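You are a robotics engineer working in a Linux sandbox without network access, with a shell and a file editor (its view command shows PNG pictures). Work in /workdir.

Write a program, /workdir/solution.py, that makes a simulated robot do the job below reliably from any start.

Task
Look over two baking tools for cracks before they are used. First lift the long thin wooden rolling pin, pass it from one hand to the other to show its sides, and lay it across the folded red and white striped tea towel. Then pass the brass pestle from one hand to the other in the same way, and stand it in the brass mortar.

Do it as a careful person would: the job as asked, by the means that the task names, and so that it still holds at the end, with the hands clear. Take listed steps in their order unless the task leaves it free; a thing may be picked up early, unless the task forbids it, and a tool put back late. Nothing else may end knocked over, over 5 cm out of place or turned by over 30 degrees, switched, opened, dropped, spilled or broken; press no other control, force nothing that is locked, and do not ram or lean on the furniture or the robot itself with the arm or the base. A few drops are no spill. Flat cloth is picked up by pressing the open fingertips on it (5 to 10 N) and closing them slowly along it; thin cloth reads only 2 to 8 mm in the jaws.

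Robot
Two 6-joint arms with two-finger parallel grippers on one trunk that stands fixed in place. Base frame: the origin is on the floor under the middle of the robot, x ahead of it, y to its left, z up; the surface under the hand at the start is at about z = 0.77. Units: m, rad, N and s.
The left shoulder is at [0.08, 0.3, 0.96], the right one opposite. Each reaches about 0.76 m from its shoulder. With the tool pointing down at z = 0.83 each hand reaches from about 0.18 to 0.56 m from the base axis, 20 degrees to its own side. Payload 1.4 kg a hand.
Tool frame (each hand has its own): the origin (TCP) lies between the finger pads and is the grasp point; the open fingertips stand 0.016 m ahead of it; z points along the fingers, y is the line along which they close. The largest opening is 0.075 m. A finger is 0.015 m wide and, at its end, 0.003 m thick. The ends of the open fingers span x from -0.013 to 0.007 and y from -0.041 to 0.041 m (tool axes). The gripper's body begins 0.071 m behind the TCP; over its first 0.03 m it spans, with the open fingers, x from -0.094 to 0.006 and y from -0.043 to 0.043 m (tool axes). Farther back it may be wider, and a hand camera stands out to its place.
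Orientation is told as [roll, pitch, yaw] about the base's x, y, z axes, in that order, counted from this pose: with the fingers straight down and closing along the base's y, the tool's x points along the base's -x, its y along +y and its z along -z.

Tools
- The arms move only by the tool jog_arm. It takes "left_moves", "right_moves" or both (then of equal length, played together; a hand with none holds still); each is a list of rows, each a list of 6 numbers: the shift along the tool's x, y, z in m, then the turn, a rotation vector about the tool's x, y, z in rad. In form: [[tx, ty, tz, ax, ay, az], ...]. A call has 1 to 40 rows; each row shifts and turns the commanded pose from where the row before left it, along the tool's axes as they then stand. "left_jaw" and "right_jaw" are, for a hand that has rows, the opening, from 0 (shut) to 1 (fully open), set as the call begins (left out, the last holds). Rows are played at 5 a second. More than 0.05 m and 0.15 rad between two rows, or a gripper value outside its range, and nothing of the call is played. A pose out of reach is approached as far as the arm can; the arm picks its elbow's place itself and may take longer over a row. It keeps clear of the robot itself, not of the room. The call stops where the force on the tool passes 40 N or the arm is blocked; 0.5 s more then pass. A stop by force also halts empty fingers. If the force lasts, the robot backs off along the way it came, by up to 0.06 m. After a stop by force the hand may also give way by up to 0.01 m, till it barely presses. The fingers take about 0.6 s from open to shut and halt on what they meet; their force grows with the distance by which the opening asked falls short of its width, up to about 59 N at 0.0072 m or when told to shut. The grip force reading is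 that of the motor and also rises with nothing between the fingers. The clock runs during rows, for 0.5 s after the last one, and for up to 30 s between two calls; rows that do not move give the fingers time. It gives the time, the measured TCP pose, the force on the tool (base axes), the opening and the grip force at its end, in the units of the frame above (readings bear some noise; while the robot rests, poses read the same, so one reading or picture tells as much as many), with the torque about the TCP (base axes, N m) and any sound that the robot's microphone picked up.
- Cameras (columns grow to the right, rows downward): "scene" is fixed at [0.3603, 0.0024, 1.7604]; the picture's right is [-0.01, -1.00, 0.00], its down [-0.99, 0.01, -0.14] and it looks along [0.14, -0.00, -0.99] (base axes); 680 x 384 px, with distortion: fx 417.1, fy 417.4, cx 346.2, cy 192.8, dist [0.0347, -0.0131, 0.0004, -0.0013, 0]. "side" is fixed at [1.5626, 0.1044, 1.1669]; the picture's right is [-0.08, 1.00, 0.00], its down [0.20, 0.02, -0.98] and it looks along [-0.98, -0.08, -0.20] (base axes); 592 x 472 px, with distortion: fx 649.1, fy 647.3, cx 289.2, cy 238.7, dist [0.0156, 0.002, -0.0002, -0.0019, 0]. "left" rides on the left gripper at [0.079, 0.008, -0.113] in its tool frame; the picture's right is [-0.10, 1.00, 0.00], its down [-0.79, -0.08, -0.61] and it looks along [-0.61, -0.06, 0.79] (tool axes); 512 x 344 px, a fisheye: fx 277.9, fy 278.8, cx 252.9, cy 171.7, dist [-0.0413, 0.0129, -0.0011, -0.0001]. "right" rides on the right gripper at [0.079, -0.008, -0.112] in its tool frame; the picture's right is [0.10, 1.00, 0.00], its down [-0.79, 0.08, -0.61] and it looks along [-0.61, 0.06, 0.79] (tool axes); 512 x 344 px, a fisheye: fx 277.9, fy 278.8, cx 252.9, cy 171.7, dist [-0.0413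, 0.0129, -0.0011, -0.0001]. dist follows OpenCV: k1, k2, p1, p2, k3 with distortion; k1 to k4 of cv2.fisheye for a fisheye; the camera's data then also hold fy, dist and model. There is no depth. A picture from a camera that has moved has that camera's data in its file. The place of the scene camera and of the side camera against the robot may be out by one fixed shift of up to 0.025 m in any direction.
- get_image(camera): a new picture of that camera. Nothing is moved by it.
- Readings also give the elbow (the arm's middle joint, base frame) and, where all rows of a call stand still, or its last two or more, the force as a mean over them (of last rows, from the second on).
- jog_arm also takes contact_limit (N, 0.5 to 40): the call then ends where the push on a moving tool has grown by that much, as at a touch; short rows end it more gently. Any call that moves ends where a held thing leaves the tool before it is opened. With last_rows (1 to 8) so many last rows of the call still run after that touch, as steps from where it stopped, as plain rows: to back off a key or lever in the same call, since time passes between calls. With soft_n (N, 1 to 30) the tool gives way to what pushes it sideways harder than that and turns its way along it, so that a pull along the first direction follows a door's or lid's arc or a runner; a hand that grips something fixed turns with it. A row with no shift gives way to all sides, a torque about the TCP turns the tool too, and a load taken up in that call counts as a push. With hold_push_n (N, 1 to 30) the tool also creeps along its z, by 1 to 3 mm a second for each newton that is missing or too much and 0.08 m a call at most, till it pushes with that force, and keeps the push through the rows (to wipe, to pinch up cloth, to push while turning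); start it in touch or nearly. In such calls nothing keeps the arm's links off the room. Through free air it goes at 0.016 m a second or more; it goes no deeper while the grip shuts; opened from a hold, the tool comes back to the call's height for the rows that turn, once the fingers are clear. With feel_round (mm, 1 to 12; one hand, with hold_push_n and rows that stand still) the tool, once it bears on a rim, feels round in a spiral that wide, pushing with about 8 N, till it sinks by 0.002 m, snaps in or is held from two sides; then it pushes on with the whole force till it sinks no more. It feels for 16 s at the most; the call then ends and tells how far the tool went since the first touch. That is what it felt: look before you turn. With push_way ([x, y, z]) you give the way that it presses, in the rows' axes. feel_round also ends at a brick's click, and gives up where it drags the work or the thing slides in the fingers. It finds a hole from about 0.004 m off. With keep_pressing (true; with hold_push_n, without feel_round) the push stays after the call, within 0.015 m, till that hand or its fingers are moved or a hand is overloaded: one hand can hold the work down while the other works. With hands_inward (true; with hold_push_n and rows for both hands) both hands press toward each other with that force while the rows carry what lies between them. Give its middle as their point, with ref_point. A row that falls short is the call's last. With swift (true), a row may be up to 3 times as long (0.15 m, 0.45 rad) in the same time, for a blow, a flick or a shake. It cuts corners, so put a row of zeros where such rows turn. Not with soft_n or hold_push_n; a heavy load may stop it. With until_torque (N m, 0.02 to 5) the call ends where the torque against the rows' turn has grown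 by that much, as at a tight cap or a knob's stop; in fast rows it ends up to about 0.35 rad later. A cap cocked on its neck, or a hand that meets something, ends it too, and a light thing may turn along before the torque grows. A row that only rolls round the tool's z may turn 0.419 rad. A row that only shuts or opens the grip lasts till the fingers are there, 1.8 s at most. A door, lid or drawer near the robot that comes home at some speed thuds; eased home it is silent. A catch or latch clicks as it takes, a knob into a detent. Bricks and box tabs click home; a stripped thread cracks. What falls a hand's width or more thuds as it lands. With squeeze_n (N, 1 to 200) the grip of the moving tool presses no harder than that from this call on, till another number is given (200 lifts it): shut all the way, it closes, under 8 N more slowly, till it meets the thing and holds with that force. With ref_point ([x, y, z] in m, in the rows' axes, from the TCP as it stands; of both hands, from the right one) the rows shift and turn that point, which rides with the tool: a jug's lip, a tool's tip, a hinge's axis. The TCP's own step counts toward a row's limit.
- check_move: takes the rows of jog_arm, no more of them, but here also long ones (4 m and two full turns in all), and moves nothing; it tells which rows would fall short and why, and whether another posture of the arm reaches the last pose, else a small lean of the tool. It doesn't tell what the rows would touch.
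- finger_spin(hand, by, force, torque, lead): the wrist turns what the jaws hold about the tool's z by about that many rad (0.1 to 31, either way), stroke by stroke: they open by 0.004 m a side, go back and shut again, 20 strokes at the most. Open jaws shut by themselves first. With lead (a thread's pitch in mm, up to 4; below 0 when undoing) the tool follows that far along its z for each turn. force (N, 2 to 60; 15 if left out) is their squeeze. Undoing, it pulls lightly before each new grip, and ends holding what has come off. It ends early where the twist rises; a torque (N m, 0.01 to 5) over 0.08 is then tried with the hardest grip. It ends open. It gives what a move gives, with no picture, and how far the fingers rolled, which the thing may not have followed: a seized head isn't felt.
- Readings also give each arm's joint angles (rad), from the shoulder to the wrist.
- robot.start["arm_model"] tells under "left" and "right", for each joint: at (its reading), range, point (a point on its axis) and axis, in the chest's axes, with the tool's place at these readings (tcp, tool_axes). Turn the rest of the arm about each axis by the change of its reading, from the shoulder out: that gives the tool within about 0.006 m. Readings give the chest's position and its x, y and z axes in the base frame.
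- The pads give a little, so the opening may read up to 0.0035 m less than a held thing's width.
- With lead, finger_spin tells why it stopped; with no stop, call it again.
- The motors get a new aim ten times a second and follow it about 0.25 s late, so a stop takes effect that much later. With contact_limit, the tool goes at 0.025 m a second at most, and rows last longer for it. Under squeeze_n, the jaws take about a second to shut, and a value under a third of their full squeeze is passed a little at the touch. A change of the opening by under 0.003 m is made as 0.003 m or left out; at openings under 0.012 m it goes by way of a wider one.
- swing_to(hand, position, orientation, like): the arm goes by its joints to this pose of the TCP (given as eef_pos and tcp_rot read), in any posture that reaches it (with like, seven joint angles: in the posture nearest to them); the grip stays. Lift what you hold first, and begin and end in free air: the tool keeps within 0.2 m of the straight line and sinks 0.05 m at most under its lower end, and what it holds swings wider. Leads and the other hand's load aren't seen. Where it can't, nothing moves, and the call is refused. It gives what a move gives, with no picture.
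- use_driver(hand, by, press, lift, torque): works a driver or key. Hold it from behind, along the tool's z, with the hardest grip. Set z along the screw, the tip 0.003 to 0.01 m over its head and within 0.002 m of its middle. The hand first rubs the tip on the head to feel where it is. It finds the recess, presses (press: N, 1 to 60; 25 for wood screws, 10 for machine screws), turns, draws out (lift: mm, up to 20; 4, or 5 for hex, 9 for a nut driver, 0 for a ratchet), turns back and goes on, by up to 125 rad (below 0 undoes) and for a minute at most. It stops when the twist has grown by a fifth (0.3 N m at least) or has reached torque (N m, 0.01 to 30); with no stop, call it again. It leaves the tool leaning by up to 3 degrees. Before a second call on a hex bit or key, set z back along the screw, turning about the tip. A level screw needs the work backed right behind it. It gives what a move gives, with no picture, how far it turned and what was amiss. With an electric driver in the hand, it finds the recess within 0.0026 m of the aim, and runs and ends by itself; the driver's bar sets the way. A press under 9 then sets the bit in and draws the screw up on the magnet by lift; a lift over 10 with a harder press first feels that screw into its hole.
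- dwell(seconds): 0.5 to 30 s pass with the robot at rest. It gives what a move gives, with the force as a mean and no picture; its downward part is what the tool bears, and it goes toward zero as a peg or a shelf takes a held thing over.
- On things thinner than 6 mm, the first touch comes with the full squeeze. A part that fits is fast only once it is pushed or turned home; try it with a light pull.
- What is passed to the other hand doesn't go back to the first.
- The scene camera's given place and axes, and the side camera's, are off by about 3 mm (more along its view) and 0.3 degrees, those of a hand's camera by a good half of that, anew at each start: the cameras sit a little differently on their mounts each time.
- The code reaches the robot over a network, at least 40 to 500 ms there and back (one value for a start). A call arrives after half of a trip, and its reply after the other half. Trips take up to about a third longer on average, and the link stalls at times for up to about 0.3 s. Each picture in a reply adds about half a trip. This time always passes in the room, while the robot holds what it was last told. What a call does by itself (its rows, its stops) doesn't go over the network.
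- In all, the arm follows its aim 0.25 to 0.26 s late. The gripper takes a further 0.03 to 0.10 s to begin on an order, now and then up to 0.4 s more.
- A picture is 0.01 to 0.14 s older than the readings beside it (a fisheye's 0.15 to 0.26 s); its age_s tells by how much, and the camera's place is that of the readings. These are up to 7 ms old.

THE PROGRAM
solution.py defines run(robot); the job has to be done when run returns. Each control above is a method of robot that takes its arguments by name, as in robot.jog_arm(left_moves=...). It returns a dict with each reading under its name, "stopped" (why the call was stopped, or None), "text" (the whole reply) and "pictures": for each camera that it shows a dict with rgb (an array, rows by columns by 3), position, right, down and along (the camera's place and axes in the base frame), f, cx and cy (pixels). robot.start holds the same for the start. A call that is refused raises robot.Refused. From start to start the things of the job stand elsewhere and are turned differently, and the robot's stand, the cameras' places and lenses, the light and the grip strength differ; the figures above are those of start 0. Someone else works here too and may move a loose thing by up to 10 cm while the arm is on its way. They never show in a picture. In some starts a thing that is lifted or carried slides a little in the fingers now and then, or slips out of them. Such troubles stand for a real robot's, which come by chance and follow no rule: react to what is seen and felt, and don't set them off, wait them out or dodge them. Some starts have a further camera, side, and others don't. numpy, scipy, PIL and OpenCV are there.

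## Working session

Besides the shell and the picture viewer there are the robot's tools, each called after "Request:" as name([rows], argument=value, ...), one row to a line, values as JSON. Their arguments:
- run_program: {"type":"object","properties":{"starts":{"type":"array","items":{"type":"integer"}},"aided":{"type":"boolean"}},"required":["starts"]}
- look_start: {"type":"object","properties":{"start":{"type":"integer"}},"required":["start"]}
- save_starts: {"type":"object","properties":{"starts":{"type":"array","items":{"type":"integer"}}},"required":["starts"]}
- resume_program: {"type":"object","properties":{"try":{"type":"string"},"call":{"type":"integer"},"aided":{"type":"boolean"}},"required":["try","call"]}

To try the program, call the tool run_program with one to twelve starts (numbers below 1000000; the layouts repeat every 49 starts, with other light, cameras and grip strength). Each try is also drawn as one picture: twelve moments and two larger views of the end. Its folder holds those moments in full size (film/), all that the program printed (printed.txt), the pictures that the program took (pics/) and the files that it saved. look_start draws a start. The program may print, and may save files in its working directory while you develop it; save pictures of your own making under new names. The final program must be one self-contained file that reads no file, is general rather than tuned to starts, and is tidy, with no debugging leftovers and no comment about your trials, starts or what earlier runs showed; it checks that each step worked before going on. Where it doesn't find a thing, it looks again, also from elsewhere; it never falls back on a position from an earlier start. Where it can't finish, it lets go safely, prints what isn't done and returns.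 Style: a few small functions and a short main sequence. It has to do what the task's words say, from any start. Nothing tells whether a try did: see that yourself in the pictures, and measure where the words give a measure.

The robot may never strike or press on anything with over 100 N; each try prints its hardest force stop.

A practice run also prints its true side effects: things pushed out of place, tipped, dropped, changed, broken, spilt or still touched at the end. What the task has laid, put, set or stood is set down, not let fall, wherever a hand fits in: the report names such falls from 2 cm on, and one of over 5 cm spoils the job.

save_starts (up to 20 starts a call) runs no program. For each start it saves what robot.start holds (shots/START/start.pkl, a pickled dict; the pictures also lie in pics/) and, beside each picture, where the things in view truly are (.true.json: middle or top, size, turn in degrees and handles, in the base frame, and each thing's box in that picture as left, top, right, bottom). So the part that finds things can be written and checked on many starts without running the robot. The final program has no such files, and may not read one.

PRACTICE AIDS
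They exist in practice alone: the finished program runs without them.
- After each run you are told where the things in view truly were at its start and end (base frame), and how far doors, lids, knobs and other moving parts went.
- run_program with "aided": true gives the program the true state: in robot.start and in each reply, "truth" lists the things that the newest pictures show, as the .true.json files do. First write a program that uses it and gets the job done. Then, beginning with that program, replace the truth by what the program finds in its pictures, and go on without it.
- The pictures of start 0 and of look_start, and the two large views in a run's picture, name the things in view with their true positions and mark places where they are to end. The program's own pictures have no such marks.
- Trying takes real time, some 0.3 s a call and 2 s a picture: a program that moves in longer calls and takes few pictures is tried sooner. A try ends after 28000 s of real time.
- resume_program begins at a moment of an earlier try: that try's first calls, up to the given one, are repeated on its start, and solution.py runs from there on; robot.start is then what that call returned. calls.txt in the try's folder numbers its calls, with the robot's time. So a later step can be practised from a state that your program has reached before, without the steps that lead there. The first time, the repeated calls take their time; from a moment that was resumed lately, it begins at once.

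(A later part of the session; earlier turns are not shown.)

```bash
cd /workdir && ls && export OMP_NUM_THREADS=1 && cat src/c_see.py
```

```text
pics
runs
shots
solution.py
src
src_010
src_012
src_014
src_018
start0
tools
view
# ---------------------------------------------------------------- pictures

CELL = 0.0025
GRID = np.stack(np.meshgrid(np.arange(0.1, 1.05, CELL), np.arange(-0.65, 0.6, CELL), indexing="ij"), -1)


def disc(size):
    return cv2.getStructuringElement(cv2.MORPH_ELLIPSE, (int(size) | 1, int(size) | 1))


def morph(image, operation, size):
    return cv2.morphologyEx(image.astype(np.float32), operation, disc(size))


def blur(image, sigma):
    return cv2.GaussianBlur(image.astype(np.float32), (0, 0), sigma)


class View:
    """A picture with its camera, and its colours as log ratios to the cloth's white."""

    def __init__(self, picture):
        self.place = np.array(picture["position"], float)
        self.axes = np.array([picture["right"], picture["down"], picture["along"]], float).T
        self.focal = np.array([picture["f"], picture.get("fy", picture["f"])])
        self.centre = np.array([picture["cx"], picture["cy"]])
        self.lens = np.r_[picture.get("dist", []), np.zeros(5)][:5]
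        self.fisheye, self.anchored = picture.get("model") == "fisheye", True
        rgb = blur(picture["rgb"], 0.6) + 6
        pale = (rgb.min(2) > 0.72 * rgb.max(2)) & (rgb.min(2) > 0.5 * np.percentile(rgb, 90))
        tone = np.log(rgb / np.median(rgb[pale] if pale.any() else rgb.reshape(-1, 3), 0))
        self.red, self.yellow, self.light = tone[..., 0] - tone[..., 1], tone[..., 1] - tone[..., 2], tone[..., 1]
        self.sight = self.unproject(np.indices(rgb.shape[1::-1]).T.astype(float))
        self.hidden = (self.light < -0.7) & (abs(self.red) < 0.2) & (self.yellow < 0.15)

    def bend(self, angle):
        return np.polyval(np.r_[self.lens[3::-1], 1], angle ** 2)

    def project(self, points):
        x, y, z = np.moveaxis((points - self.place) @ self.axes, -1, 0)
        if self.fisheye:
            radius = np.hypot(x, y) + 1e-12
            angle = np.minimum(np.arctan2(radius, z), 1.5)
            return vector(x, y) * (angle * self.bend(angle) / radius)[..., None] * self.focal + self.centre
        k1, k2, p1, p2, k3 = self.lens
        x, y = np.clip([x, y] / np.maximum(z, 1e-3), -1.3, 1.3)
        q = x * x + y * y
        gain = 1 + q * (k1 + q * (k2 + q * k3)) + 2 * (p1 * y + p2 * x)
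        return vector(x * gain + p2 * q, y * gain + p1 * q) * self.focal + self.centre

    def unproject(self, pixels):
        """Rays in the camera's axes."""
        plane = (pixels - self.centre) / self.focal
        if self.fisheye:
            angle = radius = length(plane) + 1e-12
            for _ in range(4):
                angle = radius / self.bend(angle)
            return np.dstack([plane * (np.sin(angle) / radius)[..., None], np.cos(angle)])
        plane = cv2.undistortPoints(plane.reshape(-1, 1, 2), np.eye(3), self.lens).reshape(plane.shape)
        return unit(vector(plane[..., 0], plane[..., 1], 1.0))

    def carry(self, pivot, shift, turn):
        self.place, self.axes = pivot + shift + turn @ (self.place - pivot), turn @ self.axes

    def covered(self, balls):
        """The pixels that look at any of the balls."""
        towards = (balls[:, :3] - self.place) @ self.axes
        clear = length(towards) > balls[:, 3] + 0.03
        tangent = np.sqrt(length(towards[clear]) ** 2 - balls[clear, 3] ** 2)
        return (self.sight.astype(np.float32) @ (towards[clear].T / tangent).astype(np.float32) > 1).any(-1)

    def from_above(self, image, z):
        """The image laid onto GRID at height z; zero where the camera does not see it well."""
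        points = vector(GRID[..., 0], GRID[..., 1], z)
        uv = self.project(points).astype(np.float32)
        steep = length(points - self.place) < 3 * (self.place[2] - z)
        return cv2.remap(image.astype(np.float32), uv[..., 0], uv[..., 1], cv2.INTER_LINEAR) * steep

    def evidence(self, colour, scale=0.0, slender=False):
        """+1 where the colour shows, -1 where it does not, 0 where the view is blocked. Streaks of
        glare tell nothing either, nor do wide patches if the thing is slender. `scale` is in px/m."""
        hue = self.red / np.maximum(self.yellow, 0.01)
        wood = ramp(self.yellow, 0.06, 0.2) * ramp(hue, 0.6, 0.75) * ramp(hue, 1.9, 1.4)
        brass = ramp(self.yellow, 0.1, 0.3) * ramp(hue, -0.15, 0.0) * ramp(hue, 0.7, 0.55)
        red = ramp(self.red - np.maximum(self.yellow, 0), 0.3, 0.6)
        match, blocked = {"wood": wood, "brass": brass, "red": red}[colour], self.hidden
        if colour == "brass":
            match = morph(match, cv2.MORPH_CLOSE, 7 if self.fisheye else 3)
            blocked = blocked | (self.light > 0.35) | binary_fill_holes(match > 0.5)
        if colour == "red":
            blocked = blocked | (np.maximum(wood, brass) > 0.5)
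        blocked = (blocked | (morph(match > 0.5, cv2.MORPH_CLOSE, 0.011 * scale) > 0)) & (match < 0.5)
        if slender:
            blocked |= morph(match > 0.5, cv2.MORPH_OPEN, 0.047 * scale) > 0
        fringe = (morph(match > 0.5, cv2.MORPH_DILATE, 0.012 * scale) > 0) & (match < 0.5)
        return ((2 * match - 1) * ~blocked * (1 - 0.6 * fringe)).astype(np.float32)


def on_table(place, rays):
    """Where rays meet the table, as complex numbers."""
    points = place + rays * ((TABLE - place[..., 2:]) / np.minimum(rays[..., 2:], -0.02))
    return points[..., 0] + 1j * points[..., 1]


# ---------------------------------------------------------------- the tablecloth

def dot_rays(view):
    """Rays to the red dots of the tablecloth."""
    bump = morph(blur(view.red - 0.6 * np.maximum(view.yellow, 0), 0.5), cv2.MORPH_TOPHAT, 41 if view.fisheye else 13)
    count, labels, boxes, _ = cv2.connectedComponentsWithStats((bump > 0.25).astype(np.uint8))
    dots = []
    for label, (x, y, w, h, area) in enumerate(boxes):
        if not 6 <= area <= 1500 or min(x, y, bump.shape[1] - x - w, bump.shape[0] - y - h) == 0:
            continue
        box = np.s_[y:y + h, x:x + w]
        rays, weights = view.sight[box][labels[box] == label] @ view.axes.T, bump[box][labels[box] == label] - 0.2
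        points = on_table(view.place, rays)
        narrow, wide = 4 * np.sqrt(abs(np.linalg.eigvalsh(np.cov(points.real, points.imag))))
        if rays[:, 2].max() < -0.12 and narrow > 0.007 and wide < min(0.026, 2.2 * narrow):
            dots.append(unit(weights @ rays))
    return np.reshape(dots, (-1, 3))


def find_lattice(view):
    """Step and origin (complex numbers) of the square lattice of dots, or None."""
    dots = on_table(view.place, dot_rays(view))
    if len(dots) < 20:
        return None
    points, middle = vector(dots.real, dots.imag), dots.mean()
    gaps, nearest = cKDTree(points).query(points, 5)
    steps, pitch = (dots[nearest[:, 1:]] - dots[:, None]).ravel(), np.median(gaps[:, 1:3])
    step = pitch * np.exp(0.25j * np.angle(np.sum(steps[abs(abs(steps) / pitch - 1) < 0.1] ** 4)))
    cells = (dots[np.argsort(abs(dots - middle))[:25]] - middle) / step
    phase = np.angle(np.exp(2j * np.pi * vector(cells.real, cells.imag)).sum(0)) / (2 * np.pi)
    origin = middle + step * complex(*phase)
    for reach in (0.25, 0.4, 0.8):
        cells = (dots - origin) / step
        good = (abs(cells - np.round(cells)) < 0.1) & (abs(dots - origin) < reach)
        if good.sum() < 6:
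            return None
        step, origin = np.polyfit(np.round(cells[good]), dots[good], 1)
    return step, origin


def register(view, lattice, pivot, spread):
    """The shift and the turn about `pivot` that put the view's dots on the lattice, with their
    covariance, or None. `spread` is the likely size of the turn."""
    step, origin = lattice
    rays = dot_rays(view)
    rays = rays[abs(on_table(view.place, rays) - complex(*view.place[:2])) < 0.6]
    if len(rays) < 8:
        return None

    def cast(x):
        R = spin(x[..., 3:])
        place, turned = (pivot + x[..., :3] + apply(R, view.place - pivot))[..., None, :], rays @ back(R)
        return place, turned, (on_table(place, turned) - origin) / step

    def misses(x, cells):
        place, turned, _ = cast(x)
        nodes = np.round(cells) * step + origin
        return (unit(vector(nodes.real, nodes.imag, TABLE) - place) - turned) * view.focal[0]

    tries = np.random.default_rng(0).normal(size=(8000, 6)) * [0, 0, 0.004, spread, spread, 1.4 * spread]
    cells = cast(tries)[2]
    waves = np.exp(2j * np.pi * np.stack([cells.real, cells.imag])) @ -rays[:, 2]
    best = np.argmax(abs(waves).sum(0))
    slip = complex(*np.angle(waves[:, best])) / (2 * np.pi) * step
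    x = tries[best] - [slip.real, slip.imag, 0, 0, 0, 0]
    for _ in range(3):
        cells = cast(x)[2]
        result = least_squares(lambda y: np.r_[misses(y, cells).ravel(), y / spread / np.repeat([0.6, 2], 3)],
                               x, loss="cauchy", f_scale=1.5, x_scale=0.01)
        x = result.x
    if (length(misses(x, cast(x)[2])) < 1.5).sum() < max(8, 0.6 * len(rays)) or length(x[:3]) > spread:
        return None
    return x[:3], spin(x[3:]), np.linalg.inv(result.jac.T @ result.jac)


def bare_cloth(views, lattice):
    """The cells of GRID in which some view shows the cloth's pattern."""
    cells = (GRID[..., 0] + 1j * GRID[..., 1] - lattice[1]) / lattice[0]
    label = (cells.real % 1 * 24).astype(int) % 24 * 24 + (cells.imag % 1 * 24).astype(int) % 24
    plain = [view.from_above((abs(view.yellow) < 0.12) & ~view.hidden, TABLE) > 0.9 for view in views]

    def detail(maps):
        return np.dstack([(layer - blur(layer, 3)).clip(-0.05, 0.05) for layer in maps])

    def common(one, other):
        return blur((one * other).sum(-1), 3) + 1e-4

    maps = [[view.from_above(layer, TABLE) for layer in (view.red, 0.4 * view.light)] for view in views]
    pattern = detail([labelled_median(layer[plain[0]], label[plain[0]], np.arange(24 * 24))[label] for layer in maps[0]])
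    alike = [common(seen, pattern) > 0.7 * np.sqrt(common(seen, seen) * common(pattern, pattern)) for seen in map(detail, maps)]
    return np.logical_and(alike, plain).any(0)


# ---------------------------------------------------------------- finding things

RESTING = np.array([0.02, 0.02, 0.001, 0.004, 0.004, 0.2])
STANDING = np.array([0.01, 0.01, 0.003, 0.2, 0.2, 0.2])
HELD = np.array([0.008, 0.003, 0.008, 0.025, 0.1, 0.025])
SEEN = 0.25


def depth_inside(shape, middle, axis, place, rays):
    """How far (m) each ray passes inside the outline of a turned thing."""
    s, r = np.array(shape.s)[:, None], np.array(shape.r)[:, None]
    offset, cos = middle - place, rays @ axis
    sin = np.sqrt(np.maximum(1 - cos ** 2, 1e-6))
    aside = abs(rays @ np.cross(axis, offset)) / sin
    along = (cos * (rays @ offset) - axis @ offset) / sin
    body = np.minimum(np.interp(along / sin, shape.s, shape.r) - aside, s[-1] * sin - abs(along))
    squash = r * np.maximum(abs(cos), 0.02)
    x, y = aside / r, (along - s * sin) / squash
    size = np.hypot(x, y)
    return np.maximum(body, ((1 - size) * size / (np.hypot(x / r, y / squash) + 1e-9)).max(0))


def clues(view, shape, point, others):
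    """The view's evidence for a thing near `point`, without the other things of its colour."""
    distance = np.clip(length(point - view.place), 0.1, 0.2 if view.fisheye else None)
    evidence = view.evidence(shape.colour, view.focal[0] / distance, shape is PIN)
    for other, pose in others.items():
        if other is not shape and other.colour == shape.colour:
            near = view.covered(np.r_[pose[0], other.s[-1] + 0.03][None])
            evidence[near] *= depth_inside(other, *pose, view.place, view.sight[near] @ view.axes.T) < -0.003
    return evidence


def sighting(view, evidence, shape, pose):
    """The camera's place, rays near the thing's expected outline, the evidence of each, and their
    spacing at the thing."""
    near, stride = view.covered(rod_balls(shape, pose) + [0, 0, 0, 0.03]) & (evidence != 0), 1 + view.fisheye
    if view.fisheye:
        near[::2] = near[:, ::2] = False
    return view.place, view.sight[near] @ view.axes.T, evidence[near], stride * length(pose[0] - view.place) / view.focal[0]


def fit(shape, pose, spread, views, others, axes=np.eye(3)):
    """Fit a thing's outline to the views, from `pose`. `spread` holds the likely shifts along and
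    turns about `axes`. Returns the pose and its merit: about 1 for each view that shows all of it."""
    def moved(x):
        return pose[0] + axes @ (x * spread)[:3], spin(axes @ (x * spread)[3:]) @ pose[1]

    x, maps = np.zeros(6), [clues(view, shape, pose[0], others) for view in views]
    for soft in (0.006, 0.003, 0.0):
        seen = [sighting(view, evidence, shape, moved(x)) for view, evidence in zip(views, maps)]

        def misfit(y):
            trial = moved(y)
            return np.concatenate([(np.tanh(depth_inside(shape, *trial, place, rays) / max(soft, min(spacing, 0.003))) - shows)
                                   * min(spacing / 0.006, 0.4) for place, rays, shows, spacing in seen] + [y])

        x = least_squares(misfit, x, max_nfev=10, ftol=1e-4, xtol=1e-3).x
    inside = np.concatenate([shows[depth_inside(shape, *moved(x), place, rays) > 0] * spacing ** 2
                             for place, rays, shows, spacing in seen])
    return moved(x), np.minimum(inside, 2.5 * inside).sum() / (4 * np.mean(shape.r) * shape.s[-1])


def likeliest(shape, poses, doubts, views, others):
    """The one of many poses that lies on most of the thing's colour, less its doubt."""
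    ring = np.array([[s, 0.6 * r * y, 0.6 * r * z, 0] for s, _, _, r in rod_balls(shape, (0 * UP, AHEAD))
                     for y, z in ((-1, 0), (1, 0), (0, -1), (0, 1))])
    points, point = placed(ring, poses[0], frame(poses[1], UP + 1e-3 * LEFT))[..., :3], poses[0][np.argmin(doubts)]
    scores = sum(cv2.remap(clues(view, shape, point, others), view.project(points).astype(np.float32), None, cv2.INTER_LINEAR)
                 for view in views)
    best = np.argmax(scores.mean(1) - doubts)
    return poses[0][best], poses[1][best]


def search(evidence, shape, headings, bonus=0.0):
    """Best (score, place, heading) for a thing's footprint in a map over GRID."""
    offsets = np.arange(-int(1.5 * shape.s[-1] / CELL) - 4, int(1.5 * shape.s[-1] / CELL) + 5) * CELL
    best = (-np.inf,)
    for heading in headings:
        cells = (offsets[:, None] + 1j * offsets) * np.exp(-1j * heading)
        stencil = abs(cells) < 0.045 if shape is MORTAR else abs(cells.imag) < np.interp(cells.real, shape.s, shape.r, 0, 0)
        score = cv2.filter2D(evidence, -1, stencil.astype(np.float32) / stencil.sum(), borderType=cv2.BORDER_CONSTANT) + bonus
        if score.max() > best[0]:
            best = score.max(), GRID[np.unravel_index(score.argmax(), score.shape)], heading
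    return best


def find_towel(views, before):
    """The pose of the striped square, or None. Later views only fill in what the earlier ones
    do not show, and the pose from before stands unless another fits clearly better."""
    total = np.zeros(GRID.shape[:2], np.float32)
    for view in views:
        evidence = view.from_above(view.evidence("red"), TOWEL_TOP)
        stripes = morph(evidence, cv2.MORPH_CLOSE, 0.022 / CELL)
        striped = morph((stripes > 0.5) & (evidence < 0), cv2.MORPH_DILATE, 0.05 / CELL)
        total += np.where(stripes > 0, stripes * striped, stripes * (0.3 if view.fisheye else 1)) * (1 - abs(total))
    distance = 0.0 if before is None else length(GRID - before[0][:2])
    score, place, heading = search(total, TOWEL, np.radians(np.arange(0, 90, 5)), -ramp(distance, 0.13, 0.5))
    if before is not None and total[on_towel(vector(GRID[..., 0], GRID[..., 1], TABLE), before)].mean() > max(score - 0.1, 0.05):
        return before
    return (np.r_[place, TABLE + TOWEL.height], level(heading)) if score > 0.4 else None


def on_towel(point, towel, margin=0.0):
    return abs((point - towel[0]) @ frame(towel[1], UP))[..., :2].max(-1) < TOWEL.s[-1] - margin


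def find_resting(shape, view, views, others):
    """Fits to the views of the mortar or a lying rod, at the likeliest place in one of them."""
    z, stride = TABLE + shape.height, {PIN: 2, PESTLE: 5, MORTAR: 180}[shape]
    evidence = view.from_above(view.evidence(shape.colour, view.focal[0] / (view.place[2] - z), shape is not MORTAR), z)
    score, place, heading = search(evidence, shape, np.radians(np.arange(0, 180, stride)))
    middle = np.r_[place, z]
    if shape is not MORTAR and TOWEL in others and on_towel(middle, others[TOWEL]):
        middle += (view.place - middle) * (TOWEL_TOP - TABLE) / (view.place[2] - z)
    guesses = {MORTAR: [UP], PIN: [level(heading)], PESTLE: [level(heading), -level(heading)]}[shape]
    return [fit(shape, (middle, axis), RESTING, views, others) for axis in guesses if score > 0.2]


def find_standing(views, others):
    """The best fit of the pestle in the mortar, upright or leaning on the rim."""
    foot = np.r_[others[MORTAR][0][:2], MORTAR_FLOOR]
    lean, heading = (part.ravel() for part in np.meshgrid(np.arange(0, 1, 0.1), np.radians(np.arange(0, 360, 6))))
    axes = unit(UP + lean[:, None] * level(heading))
    guess = likeliest(PESTLE, (foot + PESTLE.s[-1] * axes, axes), 0.1 * lean, views, others)
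    pose, merit = fit(PESTLE, guess, STANDING, views, others)
    return pose, 1.5 * merit * (length(pose[0] + PESTLE.s[0] * pose[1] - foot) < 0.035)


def between_pads(grip):
    """The nearest grip that the pads allow."""
    middle, axis = grip[0] * [1, 0, 1], unit(grip[1] * [1, 0, 1])
    aside = middle - (middle @ axis) * axis
    return middle - aside * (1 - 0.008 / max(length(aside), 0.008)), axis


def find_held(shape, grip, tool, views, others):
    """The grip as it is seen, or None: the rod may have slid or swung between the pads."""
    lean, slid = (part.ravel() for part in np.meshgrid(np.arange(-100, 101) * 0.015, np.arange(-4, 5) * 0.01))
    middle, axis = between_pads(grip)
    grips = apply(about(1, lean), middle + slid[:, None] * axis), apply(about(1, lean), axis)
    in_the_way = apart(rod_balls(shape, grips), np.array(COVER[5]) / 1000).min(1) < -0.005
    guess = likeliest(shape, carried(grips, tool), 0.3 * abs(lean) ** 0.5 + 3 * abs(slid) + in_the_way, views, others)
    kept, found = (fit(shape, pose, HELD, views, others, tool[1]) for pose in (carried((middle, axis), tool), guess))
    pose, merit = found if found[1] > kept[1] + 0.15 else kept
    return in_hand(pose, tool) if merit > SEEN else None


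def locate(shape, views, others, before):
    """The pose of a thing that is not held, or None. Where it was before is preferred a little."""
    if shape is TOWEL:
        return find_towel(views, before)
    fits = []
    if before is not None:
        pose, merit = fit(shape, before, RESTING, views, others)
        fits.append((pose, merit + 0.2 * (length(pose[0] - before[0]) < 0.015)))
    if shape is PESTLE and MORTAR in others:
        fits.append(find_standing(views, others))
    for view in views:
        fits += find_resting(shape, view, views, others)
        if any(merit > 0.8 for _, merit in fits):
            break
    pose, merit = max(fits, key=lambda found: found[1], default=(None, 0.0))
    return pose if merit > SEEN else None
```

```bash
cd /workdir && export OMP_NUM_THREADS=1 && cat tools/ev.py && python tools/ev.py pin 019_start1518:10 019_start1518:15
```

```text
# ev.py shape run:n1,n2,n3 ... : pictures with their evidence, the prior (red) and the fit (green)
import sys; sys.path.insert(0,'/workdir/tools')
from rp import *
import sol
fits=[]; _fit=sol.fit
def fit(*a):
    r=_fit(*a); fits.append(r); return r
sol.fit=fit
sh={'pin':PIN,'pes':PESTLE,'mor':MORTAR,'tow':TOWEL}[sys.argv[1]]; rows=[]
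for g in sys.argv[2:]:
    run,last=g.split(':'); ns=[l for l in looks(run) if l[-1]==int(last)][0]
    w,views,truth=replay(run,ns); h=w.holder(); P=w.table.poses; fits.clear()
    if h and h.load[0] is sh: prior=carried(h.load[1],h.tool()); find_held(*h.load,h.tool(),[v for v in views if v.anchored],P); best=fits[-1]
    else:
        prior=P.pop(sh,None); locate(sh,[v for v in views if v.anchored],P,prior); best=max(fits,key=lambda f:f[1])
    print(g,[round(f[1],2) for f in fits],best[0][0]*1000,truth[N[sh]]['centre']); row=[]
    for v in views:
        t=best[0][0]; ev=clues(v,sh,t,P)
        a=v.rgb[...,::-1].copy(); b=cv2.cvtColor(((ev+1)*127).astype(np.uint8),cv2.COLOR_GRAY2BGR)
        for pose,col in ((prior,(0,0,255)),(best[0],(0,255,0))):
            if pose is None: continue
            m=(depth_inside(sh,*pose,v.place,v.sight.reshape(-1,3)@v.axes.T)>0).reshape(a.shape[:2]).astype(np.uint8)
            b[m>cv2.erode(m,np.ones((3,3)))]=col
        c=v.project(t); W,H=(384,258) if v.fisheye else (192,129)
        x=int(np.clip(c[0]-W/2,0,a.shape[1]-W)); y=int(np.clip(c[1]-H/2,0,a.shape[0]-H))
        a,b=[cv2.resize(i[y:y+H,x:x+W],(384,258),interpolation=cv2.INTER_CUBIC) for i in (a,b)]
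        cv2.putText(a,g[4:],(4,16),0,0.6,(0,255,0),2); row.append(np.vstack([a,b]))
    rows.append(row+[0*row[0]]*(3-len(row)))
save('out',rows,1 if len(rows)<3 else 0.85)
019_start1518:10 [np.float64(-0.39), np.float64(-0.4), np.float64(0.04)] [460.  -56.7 781.2] [0.558, -0.081, 0.781]
019_start1518:15 [np.float64(0.81), np.float64(0.82)] [556.3 -54.5 781.2] [0.558, -0.081, 0.781]
```

View /workdir/view/out.png

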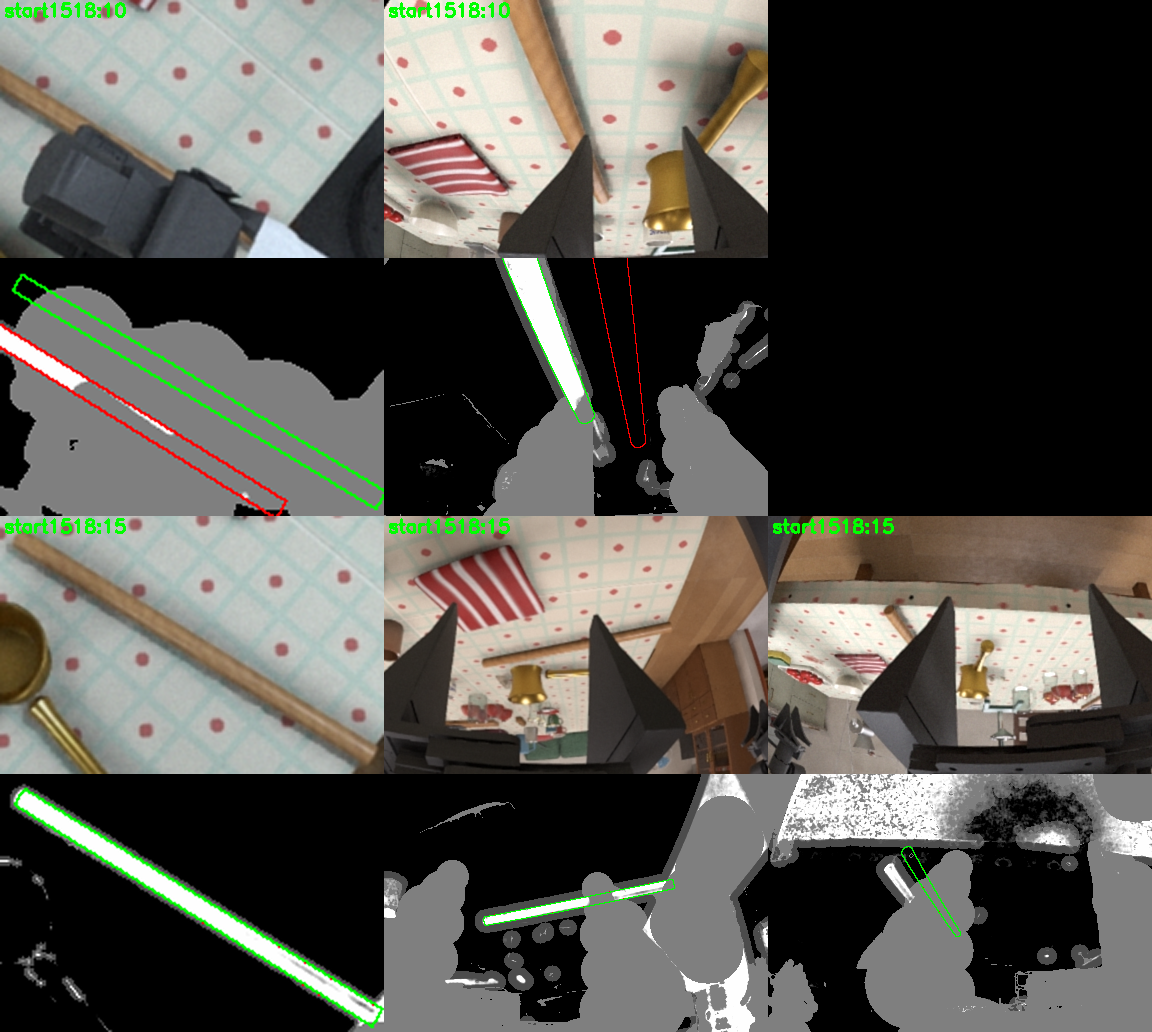

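```bash
cd /workdir && cat src/a_head.py src/e_act.py
```

```text
"""Look over a rolling pin and a pestle: pass each from hand to hand, then lay the pin across
the tea towel and stand the pestle in the mortar.

All places are reckoned in the frame of the overhead camera. The dots of the tablecloth tie the
hand cameras, and through them the arms, to that frame. The pose of a thing is (middle, axis),
that of a tool (place, axes); a grip is the pose of a thing in the tool's frame.
"""
from copy import copy
from dataclasses import dataclass

import cv2
import numpy as np
from scipy.ndimage import binary_fill_holes, distance_transform_edt, median as labelled_median
from scipy.optimize import least_squares
from scipy.spatial import cKDTree
from scipy.spatial.transform import Rotation, Slerp

TABLE, CLUTTER_TOP = 0.77, 0.86
AHEAD, LEFT, UP = np.eye(3)


@dataclass(eq=False)
class Shape:
    """Half widths r at the stations s along a thing's axis, counted from its middle; the height
    of its middle when it rests, and the station of its centre of mass."""
    name: str
    colour: str
    s: list
    r: list
    height: float
    balance: float = 0.0
    weight: float = 0.0


PIN = Shape("rolling pin", "wood", [-0.21, 0.21], [0.011, 0.011], 0.011, weight=1.1)
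PESTLE = Shape("pestle", "brass", [-0.081, -0.075, -0.059, -0.033, 0.057, 0.074, 0.081],
               [0.008, 0.016, 0.0145, 0.0085, 0.01, 0.012, 0.005], 0.014, -0.013, 4.0)
MORTAR = Shape("mortar", "brass", [-0.0385, -0.022, 0.015, 0.0385], [0.042, 0.036, 0.04, 0.049], 0.0385)
TOWEL = Shape("tea towel", "red", [-0.08, 0.08], [0.08, 0.08], 0.0085)
PLACES = {PIN: TOWEL, PESTLE: MORTAR}
TOWEL_TOP, MORTAR_FLOOR = TABLE + 2 * TOWEL.height, TABLE + 0.017


class Trouble(Exception):
    """A step did not work out."""


class NoWay(Trouble):
    """A step cannot be planned as things are."""


# ---------------------------------------------------------------- geometry

def length(v):
    return np.sqrt(np.einsum("...i,...i->...", v, v))


def unit(v):
    return v / (length(v)[..., None] + 1e-12)


def vector(*parts):
    return np.stack(np.broadcast_arrays(*parts), -1)


def level(heading):
    return vector(np.cos(heading), np.sin(heading), 0.0)


def ramp(value, low, high):
    return np.clip((value - low) / (high - low), 0, 1)


def spin(turn):
    return Rotation.from_rotvec(turn).as_matrix()


def twist(R):
    return Rotation.from_matrix(R).as_rotvec()


def back(R):
    return np.swapaxes(R, -1, -2)


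def apply(R, v):
    return np.einsum("...ij,...j->...i", R, v)


def about(axis, angle):
    """Rotation matrices about a coordinate axis."""
    R, i, j = np.zeros(np.shape(angle) + (3, 3)), (axis + 1) % 3, (axis + 2) % 3
    R[..., axis, axis] = 1
    R[..., i, i] = R[..., j, j] = np.cos(angle)
    R[..., j, i], R[..., i, j] = np.sin(angle), -np.sin(angle)
    return R


def frame(axis, toward):
    across = unit(np.cross(axis, toward))
    return np.stack(np.broadcast_arrays(axis, across, np.cross(axis, across)), -1)


def grip_at(station, lean, way):
    """The grip at `station` of a rod, with the fingers leaning along it. The sign of `way` tells
    which of its ends lies on the camera's side."""
    axis = np.copysign(1, way)[..., None] * vector(-np.cos(lean), 0.0, np.sin(lean))
    return -station[..., None] * axis, axis


def holding(grip, pose, toward):
    """The tool that holds a thing at `pose`, its fingers pointing as near `toward` as can be."""
    axes = frame(pose[1], toward) @ back(frame(grip[1], UP))
    return pose[0] - apply(axes, grip[0]), axes


def carried(grip, tool):
    return tool[0] + apply(tool[1], grip[0]), apply(tool[1], grip[1])


def in_hand(pose, tool):
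    return apply(back(tool[1]), pose[0] - tool[0]), apply(back(tool[1]), pose[1])


def outside(*excess):
    """Signed distance to a box, from the excess over its size along each of its axes."""
    return np.sqrt(sum(np.maximum(e, 0) ** 2 for e in excess)) + np.minimum(np.maximum.reduce(excess), 0)


def apart(balls, others):
    """The gap between each ball (x, y, z, radius) and the nearest of the others."""
    a, b = balls[..., :3], others[..., :3]
    square = length(a)[..., None] ** 2 + length(b)[..., None, :] ** 2 - 2 * a @ back(b)
    return (np.sqrt(abs(square)) - others[..., None, :, 3]).min(-1) - balls[..., 3]


def placed(balls, place, axes):
    centres = place[..., None, :] + balls[:, :3] @ back(axes)
    return vector(*np.moveaxis(centres, -1, 0), balls[:, 3])


def rod_balls(shape, pose):
    stations = np.linspace(shape.s[0] + 0.009, shape.s[-1] - 0.009, int(shape.s[-1] / 0.009))
    centres = pose[0][..., None, :] + stations[:, None] * pose[1][..., None, :]
    return vector(*np.moveaxis(centres, -1, 0), np.interp(stations, shape.s, shape.r))


# ---------------------------------------------------------------- moving and looking

PARKED = np.array([0.495, -0.179, 2.024, 1.057, 0.368, 0.973])
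FRICTION = np.array([0.004, 0.01, 0.012, 0.006, 0.005, 0.004])
STILL = [0.0] * 6


class Work:
    """The robot, with what is known of its arms and the table."""

    def __init__(self, robot):
        self.robot, self.table, self.receivers = robot, Table(), {}
        self.arms = left, right = Arm("left", robot.start), Arm("right", robot.start)
        left.other, right.other = right, left
        self.lattice = find_lattice(View(robot.start["pictures"]["scene"]))
        for arm in self.arms:
            self.view(arm.hand, robot.start)

    def holder(self):
        return next((arm for arm in self.arms if arm.load), None)

    def call(self, **arguments):
        """Jog the arms, and see that they were not stopped and still hold their load."""
        try:
            reply = self.robot.jog_arm(**arguments)
        except self.robot.Refused as refusal:
            raise Trouble(refusal)
        trouble = reply["stopped"]
        for arm in self.arms:
            arm.read(reply)
            if arm.load and (arm.gap < 0.008 or f"({arm.hand} hand): the held thing left" in reply["text"]):
                trouble, arm.load = f"the {arm.load[0].name} slipped out of the {arm.hand} hand", None
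            if reply["stopped"] or (arm.hand + "_moves" in arguments and "as far as the arm can" in reply["text"]):
                arm.aim = arm.joints + 0.6 * arm.sag(arm.joints)
        if trouble:
            raise Trouble(trouble)

    def jog(self, arm, path, speed=1.0, gap=None):
        """Command the arm along a joint path, easing in and out."""
        def rows_along(joints):
            places, axes = arm.as_read(joints)
            return np.c_[apply(back(axes[:-1]), np.diff(places, axis=0)), twist(back(axes[:-1]) @ axes[1:])]

        path = np.vstack([arm.aim, np.clip(path, *LIMITS)])
        rows = rows_along(path)
        steps = np.max([length(rows[:, :3]) / 0.04, length(rows[:, 3:]) / 0.12, abs(np.diff(path, axis=0)).max(1) / 0.13], 0)
        marks = np.r_[0, np.cumsum(steps + 1e-6)] / speed
        count = np.arange(int(marks[-1]) + 4)
        pace = np.minimum(np.minimum((count + 1) / 2, (count[::-1] + 1) / 5), 1)
        times = np.r_[0, np.cumsum(pace)] / pace.sum() * marks[-1]
        rows = rows_along(vector(*[np.interp(times, marks, column) for column in path.T])).tolist() + [STILL]
        arm.aim, jaw = path[-1], {} if gap is None else {arm.hand + "_jaw": gap / JAWS}
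        for first in range(0, len(rows), 40):
            self.call(**{arm.hand + "_moves": rows[first:first + 40]}, **jaw)

    def follow(self, arm, path, speed=1.0, gap=None):
        """Follow a joint path, aiming ahead by the joints' friction and the sag under the load."""
        lead = FRICTION * np.tanh(np.gradient(path, axis=0) * len(path) / 0.03)
        self.jog(arm, path + lead + arm.sag(path), speed * (0.75 if arm.load else 1), gap)

    def travel(self, arm, goal, gap=None):
        if abs(goal - arm.joints).max() > 0.03 or gap:
            self.follow(arm, plan_route(self.table, arm, goal), gap=gap)

    def park(self, arm):
        self.travel(arm, PARKED * [arm.side, 1, 1, 1, arm.side, arm.side], JAWS)

    def slide(self, arm, goal, tolerance=0.004, speed=0.5):
        """Take the tool straight to where the joints `goal` have it, and make up what it lags."""
        (start, begin), (end, finish) = arm.tool(), arm.tool(goal)
        if length(end - start) > 0.015 or length(twist(finish @ begin.T)) > 0.06:
            t = np.linspace(0, 1, 9)[:, None]
            path = arm.reach(start + t * (end - start), spin(t * twist(finish @ begin.T)) @ begin)
            self.follow(arm, np.where(np.isfinite(path), path, arm.joints + t * (goal - arm.joints)), speed)
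        for _ in range(3):
            lag = length(end - arm.tool()[0])
            if lag < tolerance and length(twist(finish @ arm.tool()[1].T)) < 6 * tolerance:
                return
            self.jog(arm, arm.aim + (goal - arm.joints) * 0.015 / max(lag, 0.015), speed)
        if length(end - arm.tool()[0]) > 0.008 + 2 * tolerance:
            raise Trouble(f"the {arm.hand} hand is held up")

    def jaws(self, arm, gap):
        self.call(**{arm.hand + "_moves": [STILL] * 5, arm.hand + "_jaw": gap / JAWS})

    def withdraw(self, arm, distance=0.09):
        self.slide(arm, plan_way(self.table, arm, arm.joints, arm.gap, arm.load, distance), 0.025)

    def view(self, camera, reply=None):
        """A picture from its true place, with the arms masked; a hand's also corrects its arm."""
        view = View((reply or self.robot.get_image(camera=camera))["pictures"][camera])
        for arm in self.arms:
            if arm.hand == camera:
                (read, read_axes), (place, axes) = arm.as_read(arm.joints), arm.tool()
                view.carry(read, place - read, axes @ read_axes.T)
                fix = self.lattice and register(view, self.lattice, place, max(0.06 / (1 + len(arm.fixes)), 0.015))
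                view.anchored = bool(fix)
                if fix:
                    shift, turn, covariance = fix
                    view.carry(place, shift, turn)
                    arm.learn(place + shift, turn @ axes, covariance)
        view.hidden |= view.covered(np.vstack([arm.balls(arm.joints, arm.gap) for arm in self.arms]) + [0, 0, 0, 0.003])
        return view

    def look(self, *arms):
        """Views from above and from these hands, as far as their places are sure."""
        return [view for view in map(self.view, [arm.hand for arm in arms] + ["scene"]) if view.anchored][::-1]

    def find(self, views, shapes):
        """Find these things anew; returns those that are not to be seen."""
        poses, missing = self.table.poses, []
        for shape in shapes:
            pose = locate(shape, views, poses, poses.get(shape))
            if pose is None:
                missing.append(shape)
            else:
                poses[shape] = pose
        return missing

    def make_room(self):
        """Draw each hand back from whatever it is close to, and park the empty ones."""
        for arm in sorted(self.arms, key=lambda arm: arm.load is not None):
            if not arm.load and arm.gap < OPENING - 0.005:
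                self.jaws(arm, OPENING)
            if min(self.table.room(arm.body()).min(), apart(arm.body(), arm.other.body()).min()) < 0.02:
                self.withdraw(arm, 0.07)
            if not arm.load:
                self.park(arm)

    def survey(self):
        """Find the things, if need be from further places, and chart the table. With a load in
        hand, only its place has to be found."""
        self.make_room()
        self.lattice = self.lattice or find_lattice(self.view("scene"))
        if not self.lattice:
            raise Trouble("the tablecloth is not to be seen")
        views, holder = self.look(*self.arms), self.holder()
        missing = self.find(views, [PLACES[holder.load[0]]] if holder else [TOWEL, MORTAR, PIN, PESTLE])
        for ahead, aside in ((0.65, 0.05), (0.45, 0.0), (0.6, 0.3)):
            for arm in self.arms:
                if missing and arm is not holder:
                    self.travel(arm, plan_watch(self.table, arm, np.array([ahead, aside * arm.side, TABLE]), AHEAD))
                    missing = self.find(self.look(arm), missing)
                    self.park(arm)
        if holder:
            check_grip(self, holder, views)
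        if missing:
            raise NoWay(f"the {missing[0].name} is not to be seen")
        if not holder:
            self.table.chart(views, self.lattice)


# ---------------------------------------------------------------- the steps

def check_grip(work, arm, views):
    """See how the rod really lies in the fingers."""
    shape, before = arm.load
    arm.load = shape, find_held(shape, before, arm.tool(), views, work.table.poses) or before


def check_place(work, shape, views):
    """See that a resting thing is still in its place; returns how far it is off."""
    poses, before = work.table.poses, work.table.poses[shape]
    if work.find(views, [shape]) or length(poses[shape][0] - before[0]) > 0.025:
        raise Trouble(f"the {shape.name} is no longer where it was")
    return length(poses[shape][0] - before[0])


def approach(work, arm, plan, look):
    """Wait short of the planned joints and look, until the plan holds; returns its joints."""
    moved = np.inf
    for _ in range(5):
        cost, goal = plan()[:2]
        if cost > BLOCKED:
            raise NoWay(f"the place is out of the {arm.hand} hand's reach")
        short = plan_way(work.table, arm, goal, arm.gap if arm.load else OPENING, arm.load, 0.09)
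        if moved < 0.015 and abs(short - arm.joints).max() < 0.35:
            work.slide(arm, short, 0.008)
            return goal
        work.travel(arm, short, None if arm.load else OPENING)
        moved = look()
    raise Trouble("the things keep moving")


def clasp(work, arm, shape, pose):
    work.jaws(arm, 0.0)
    if not 0.012 < arm.gap < 0.034:
        work.jaws(arm, OPENING)
        raise Trouble(f"the {arm.hand} hand missed the {shape.name}")
    arm.load = shape, between_pads(in_hand(pose, arm.tool()))


def choose_grasp(work, shape):
    """The arm and the grips for lifting a rod. One that has been passed stays with its receiver."""
    table, rest, receiver = work.table, work.table.without(shape), work.receivers.get(shape)
    for grips in ([PUTTING_GRIPS[shape]] if shape is PESTLE else []) + [LIFTING_GRIPS[shape]]:
        if receiver and plan_take(table, receiver, shape, *grips)[0] + plan_goal(rest, receiver, shape)[0] < BLOCKED:
            return receiver, grips
    work.receivers.pop(shape, None)
    return min(work.arms, key=lambda arm: plan_take(table, arm, shape, *grips)[0] + plan_goal(rest, arm.other, shape)[0]), grips


def lift(work, shape):
    arm, grips = choose_grasp(work, shape)
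    goal = approach(work, arm, lambda: plan_take(work.table, arm, shape, *grips),
                    lambda: check_place(work, shape, work.look(arm)))
    work.slide(arm, goal, 0.0025)
    clasp(work, arm, shape, work.table.poses[shape])
    del work.table.poses[shape]
    work.withdraw(arm, 0.11)


def hand_over(work, giver):
    table, taker, (shape, (middle, axis)) = work.table, giver.other, giver.load
    if shape is PIN and middle @ axis < 0:
        giver.load = shape, (middle, -axis)
    grip = plan_goal(table, taker, shape)[2]
    giving, taking = plan_meeting(table, giver, grip)
    work.travel(giver, giving)

    def short_by(distance):
        place, axes = holding(grip, carried(giver.load[1], giver.tool()), taker.tool(taking)[1][:, 2])
        joints = taker.reach(place - distance * axes[:, 2], axes)
        if strain(table, taker, joints[None], OPENING, None, giver.body())[0] > BLOCKED:
            raise NoWay(f"the {taker.hand} hand cannot get at the {shape.name}")
        return joints

    work.travel(taker, short_by(0.07), OPENING)
    views = work.look(giver, taker)
    work.find(views, [MORTAR])
    check_grip(work, giver, views)
    work.slide(taker, short_by(0.06), 0.006)
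    work.slide(taker, short_by(0.0), 0.003)
    clasp(work, taker, shape, carried(giver.load[1], giver.tool()))
    giver.load, work.receivers[shape] = None, taker
    work.jaws(giver, OPENING)
    work.withdraw(giver, 0.08)
    work.park(giver)


def touch_down(work, arm, goal):
    """Stop just above the goal, then let the arm slacken so that the support takes the weight."""
    place, axes = arm.tool(goal)
    rise = arm.reach(place + 0.005 * UP, axes) - goal
    work.slide(arm, goal + rise, 0.003)
    work.jog(arm, goal - 1.4 * rise, 0.1)


def release(work, arm):
    shape, grip = arm.load
    work.table.poses[shape], arm.load = carried(grip, arm.tool()), None
    work.jaws(arm, OPENING)
    work.withdraw(arm)


def lay_aside(work, arm):
    """Lay the load on a free part of the table."""
    work.make_room()
    check_grip(work, arm, work.look(*work.arms))
    (shape, grip), table = arm.load, work.table
    centre = np.array([0.5, 0.1 * arm.side, TABLE])
    plan = plan_put(table, arm, shape, *lying_at(table, arm, shape, centre, 0.25, 0.7), grip)
    touch_down(work, arm, approach(work, arm, lambda: plan, lambda: 0.0))
    release(work, arm)


def put(work, arm):
    shape, target, table, watcher = arm.load[0], PLACES[arm.load[0]], work.table, arm.other

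    def watch():
        point, before = (table.poses[target][0] + carried(arm.load[1], arm.tool())[0]) / 2, arm.load[1]
        work.travel(watcher, plan_watch(table, watcher, point, arm.tool()[1][:, 1]), JAWS)
        views = work.look(arm, watcher)
        check_grip(work, arm, views)
        shift, (middle, axis) = check_place(work, target, views), arm.load[1]
        if shape is PIN:  # A pin that has sagged in the pads turns level again as the towel takes it.
            arm.load = shape, (middle + (middle @ axis) * (before[1] - axis), before[1])
        return max(shift, length(arm.load[1][0] - before[0]))

    touch_down(work, arm, approach(work, arm, lambda: plan_goal(table, arm, shape, arm.load[1]), watch))
    check_place(work, target, work.look(watcher))
    release(work, arm)


def undone(work):
    """The tools that have not yet been passed and put in their places."""
    poses = work.table.poses
    placed = {PIN: PIN in poses and TOWEL in poses and on_towel(poses[PIN][0], poses[TOWEL], 0.035),
              PESTLE: PESTLE in poses and poses[PESTLE][1][2] > 0.6}
    return [shape for shape in placed if not (placed[shape] and shape in work.receivers)]


def attempt(step, *arguments):
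    try:
        return step(*arguments)
    except (Trouble, ValueError) as trouble:
        print("Trouble:", trouble)


def advance(work):
    """Look round and take the next tool as far as it will go; returns whether all is done."""
    try:
        work.survey()
        if not work.holder():
            if not undone(work):
                return True
            lift(work, undone(work)[0])
        if work.holder() is not work.receivers.get(work.holder().load[0]):
            hand_over(work, work.holder())
        put(work, work.holder())
    except NoWay as trouble:
        print("Trouble:", trouble)
        if work.holder():
            lay_aside(work, work.holder())


def run(robot):
    work = Work(robot)
    if any(attempt(advance, work) for _ in range(12)):
        return
    if work.holder():
        attempt(lay_aside, work, work.holder())
    attempt(work.survey)
    for shape in undone(work):
        print(f"Not done: the {shape.name} has not been passed over and put in its place.")
```

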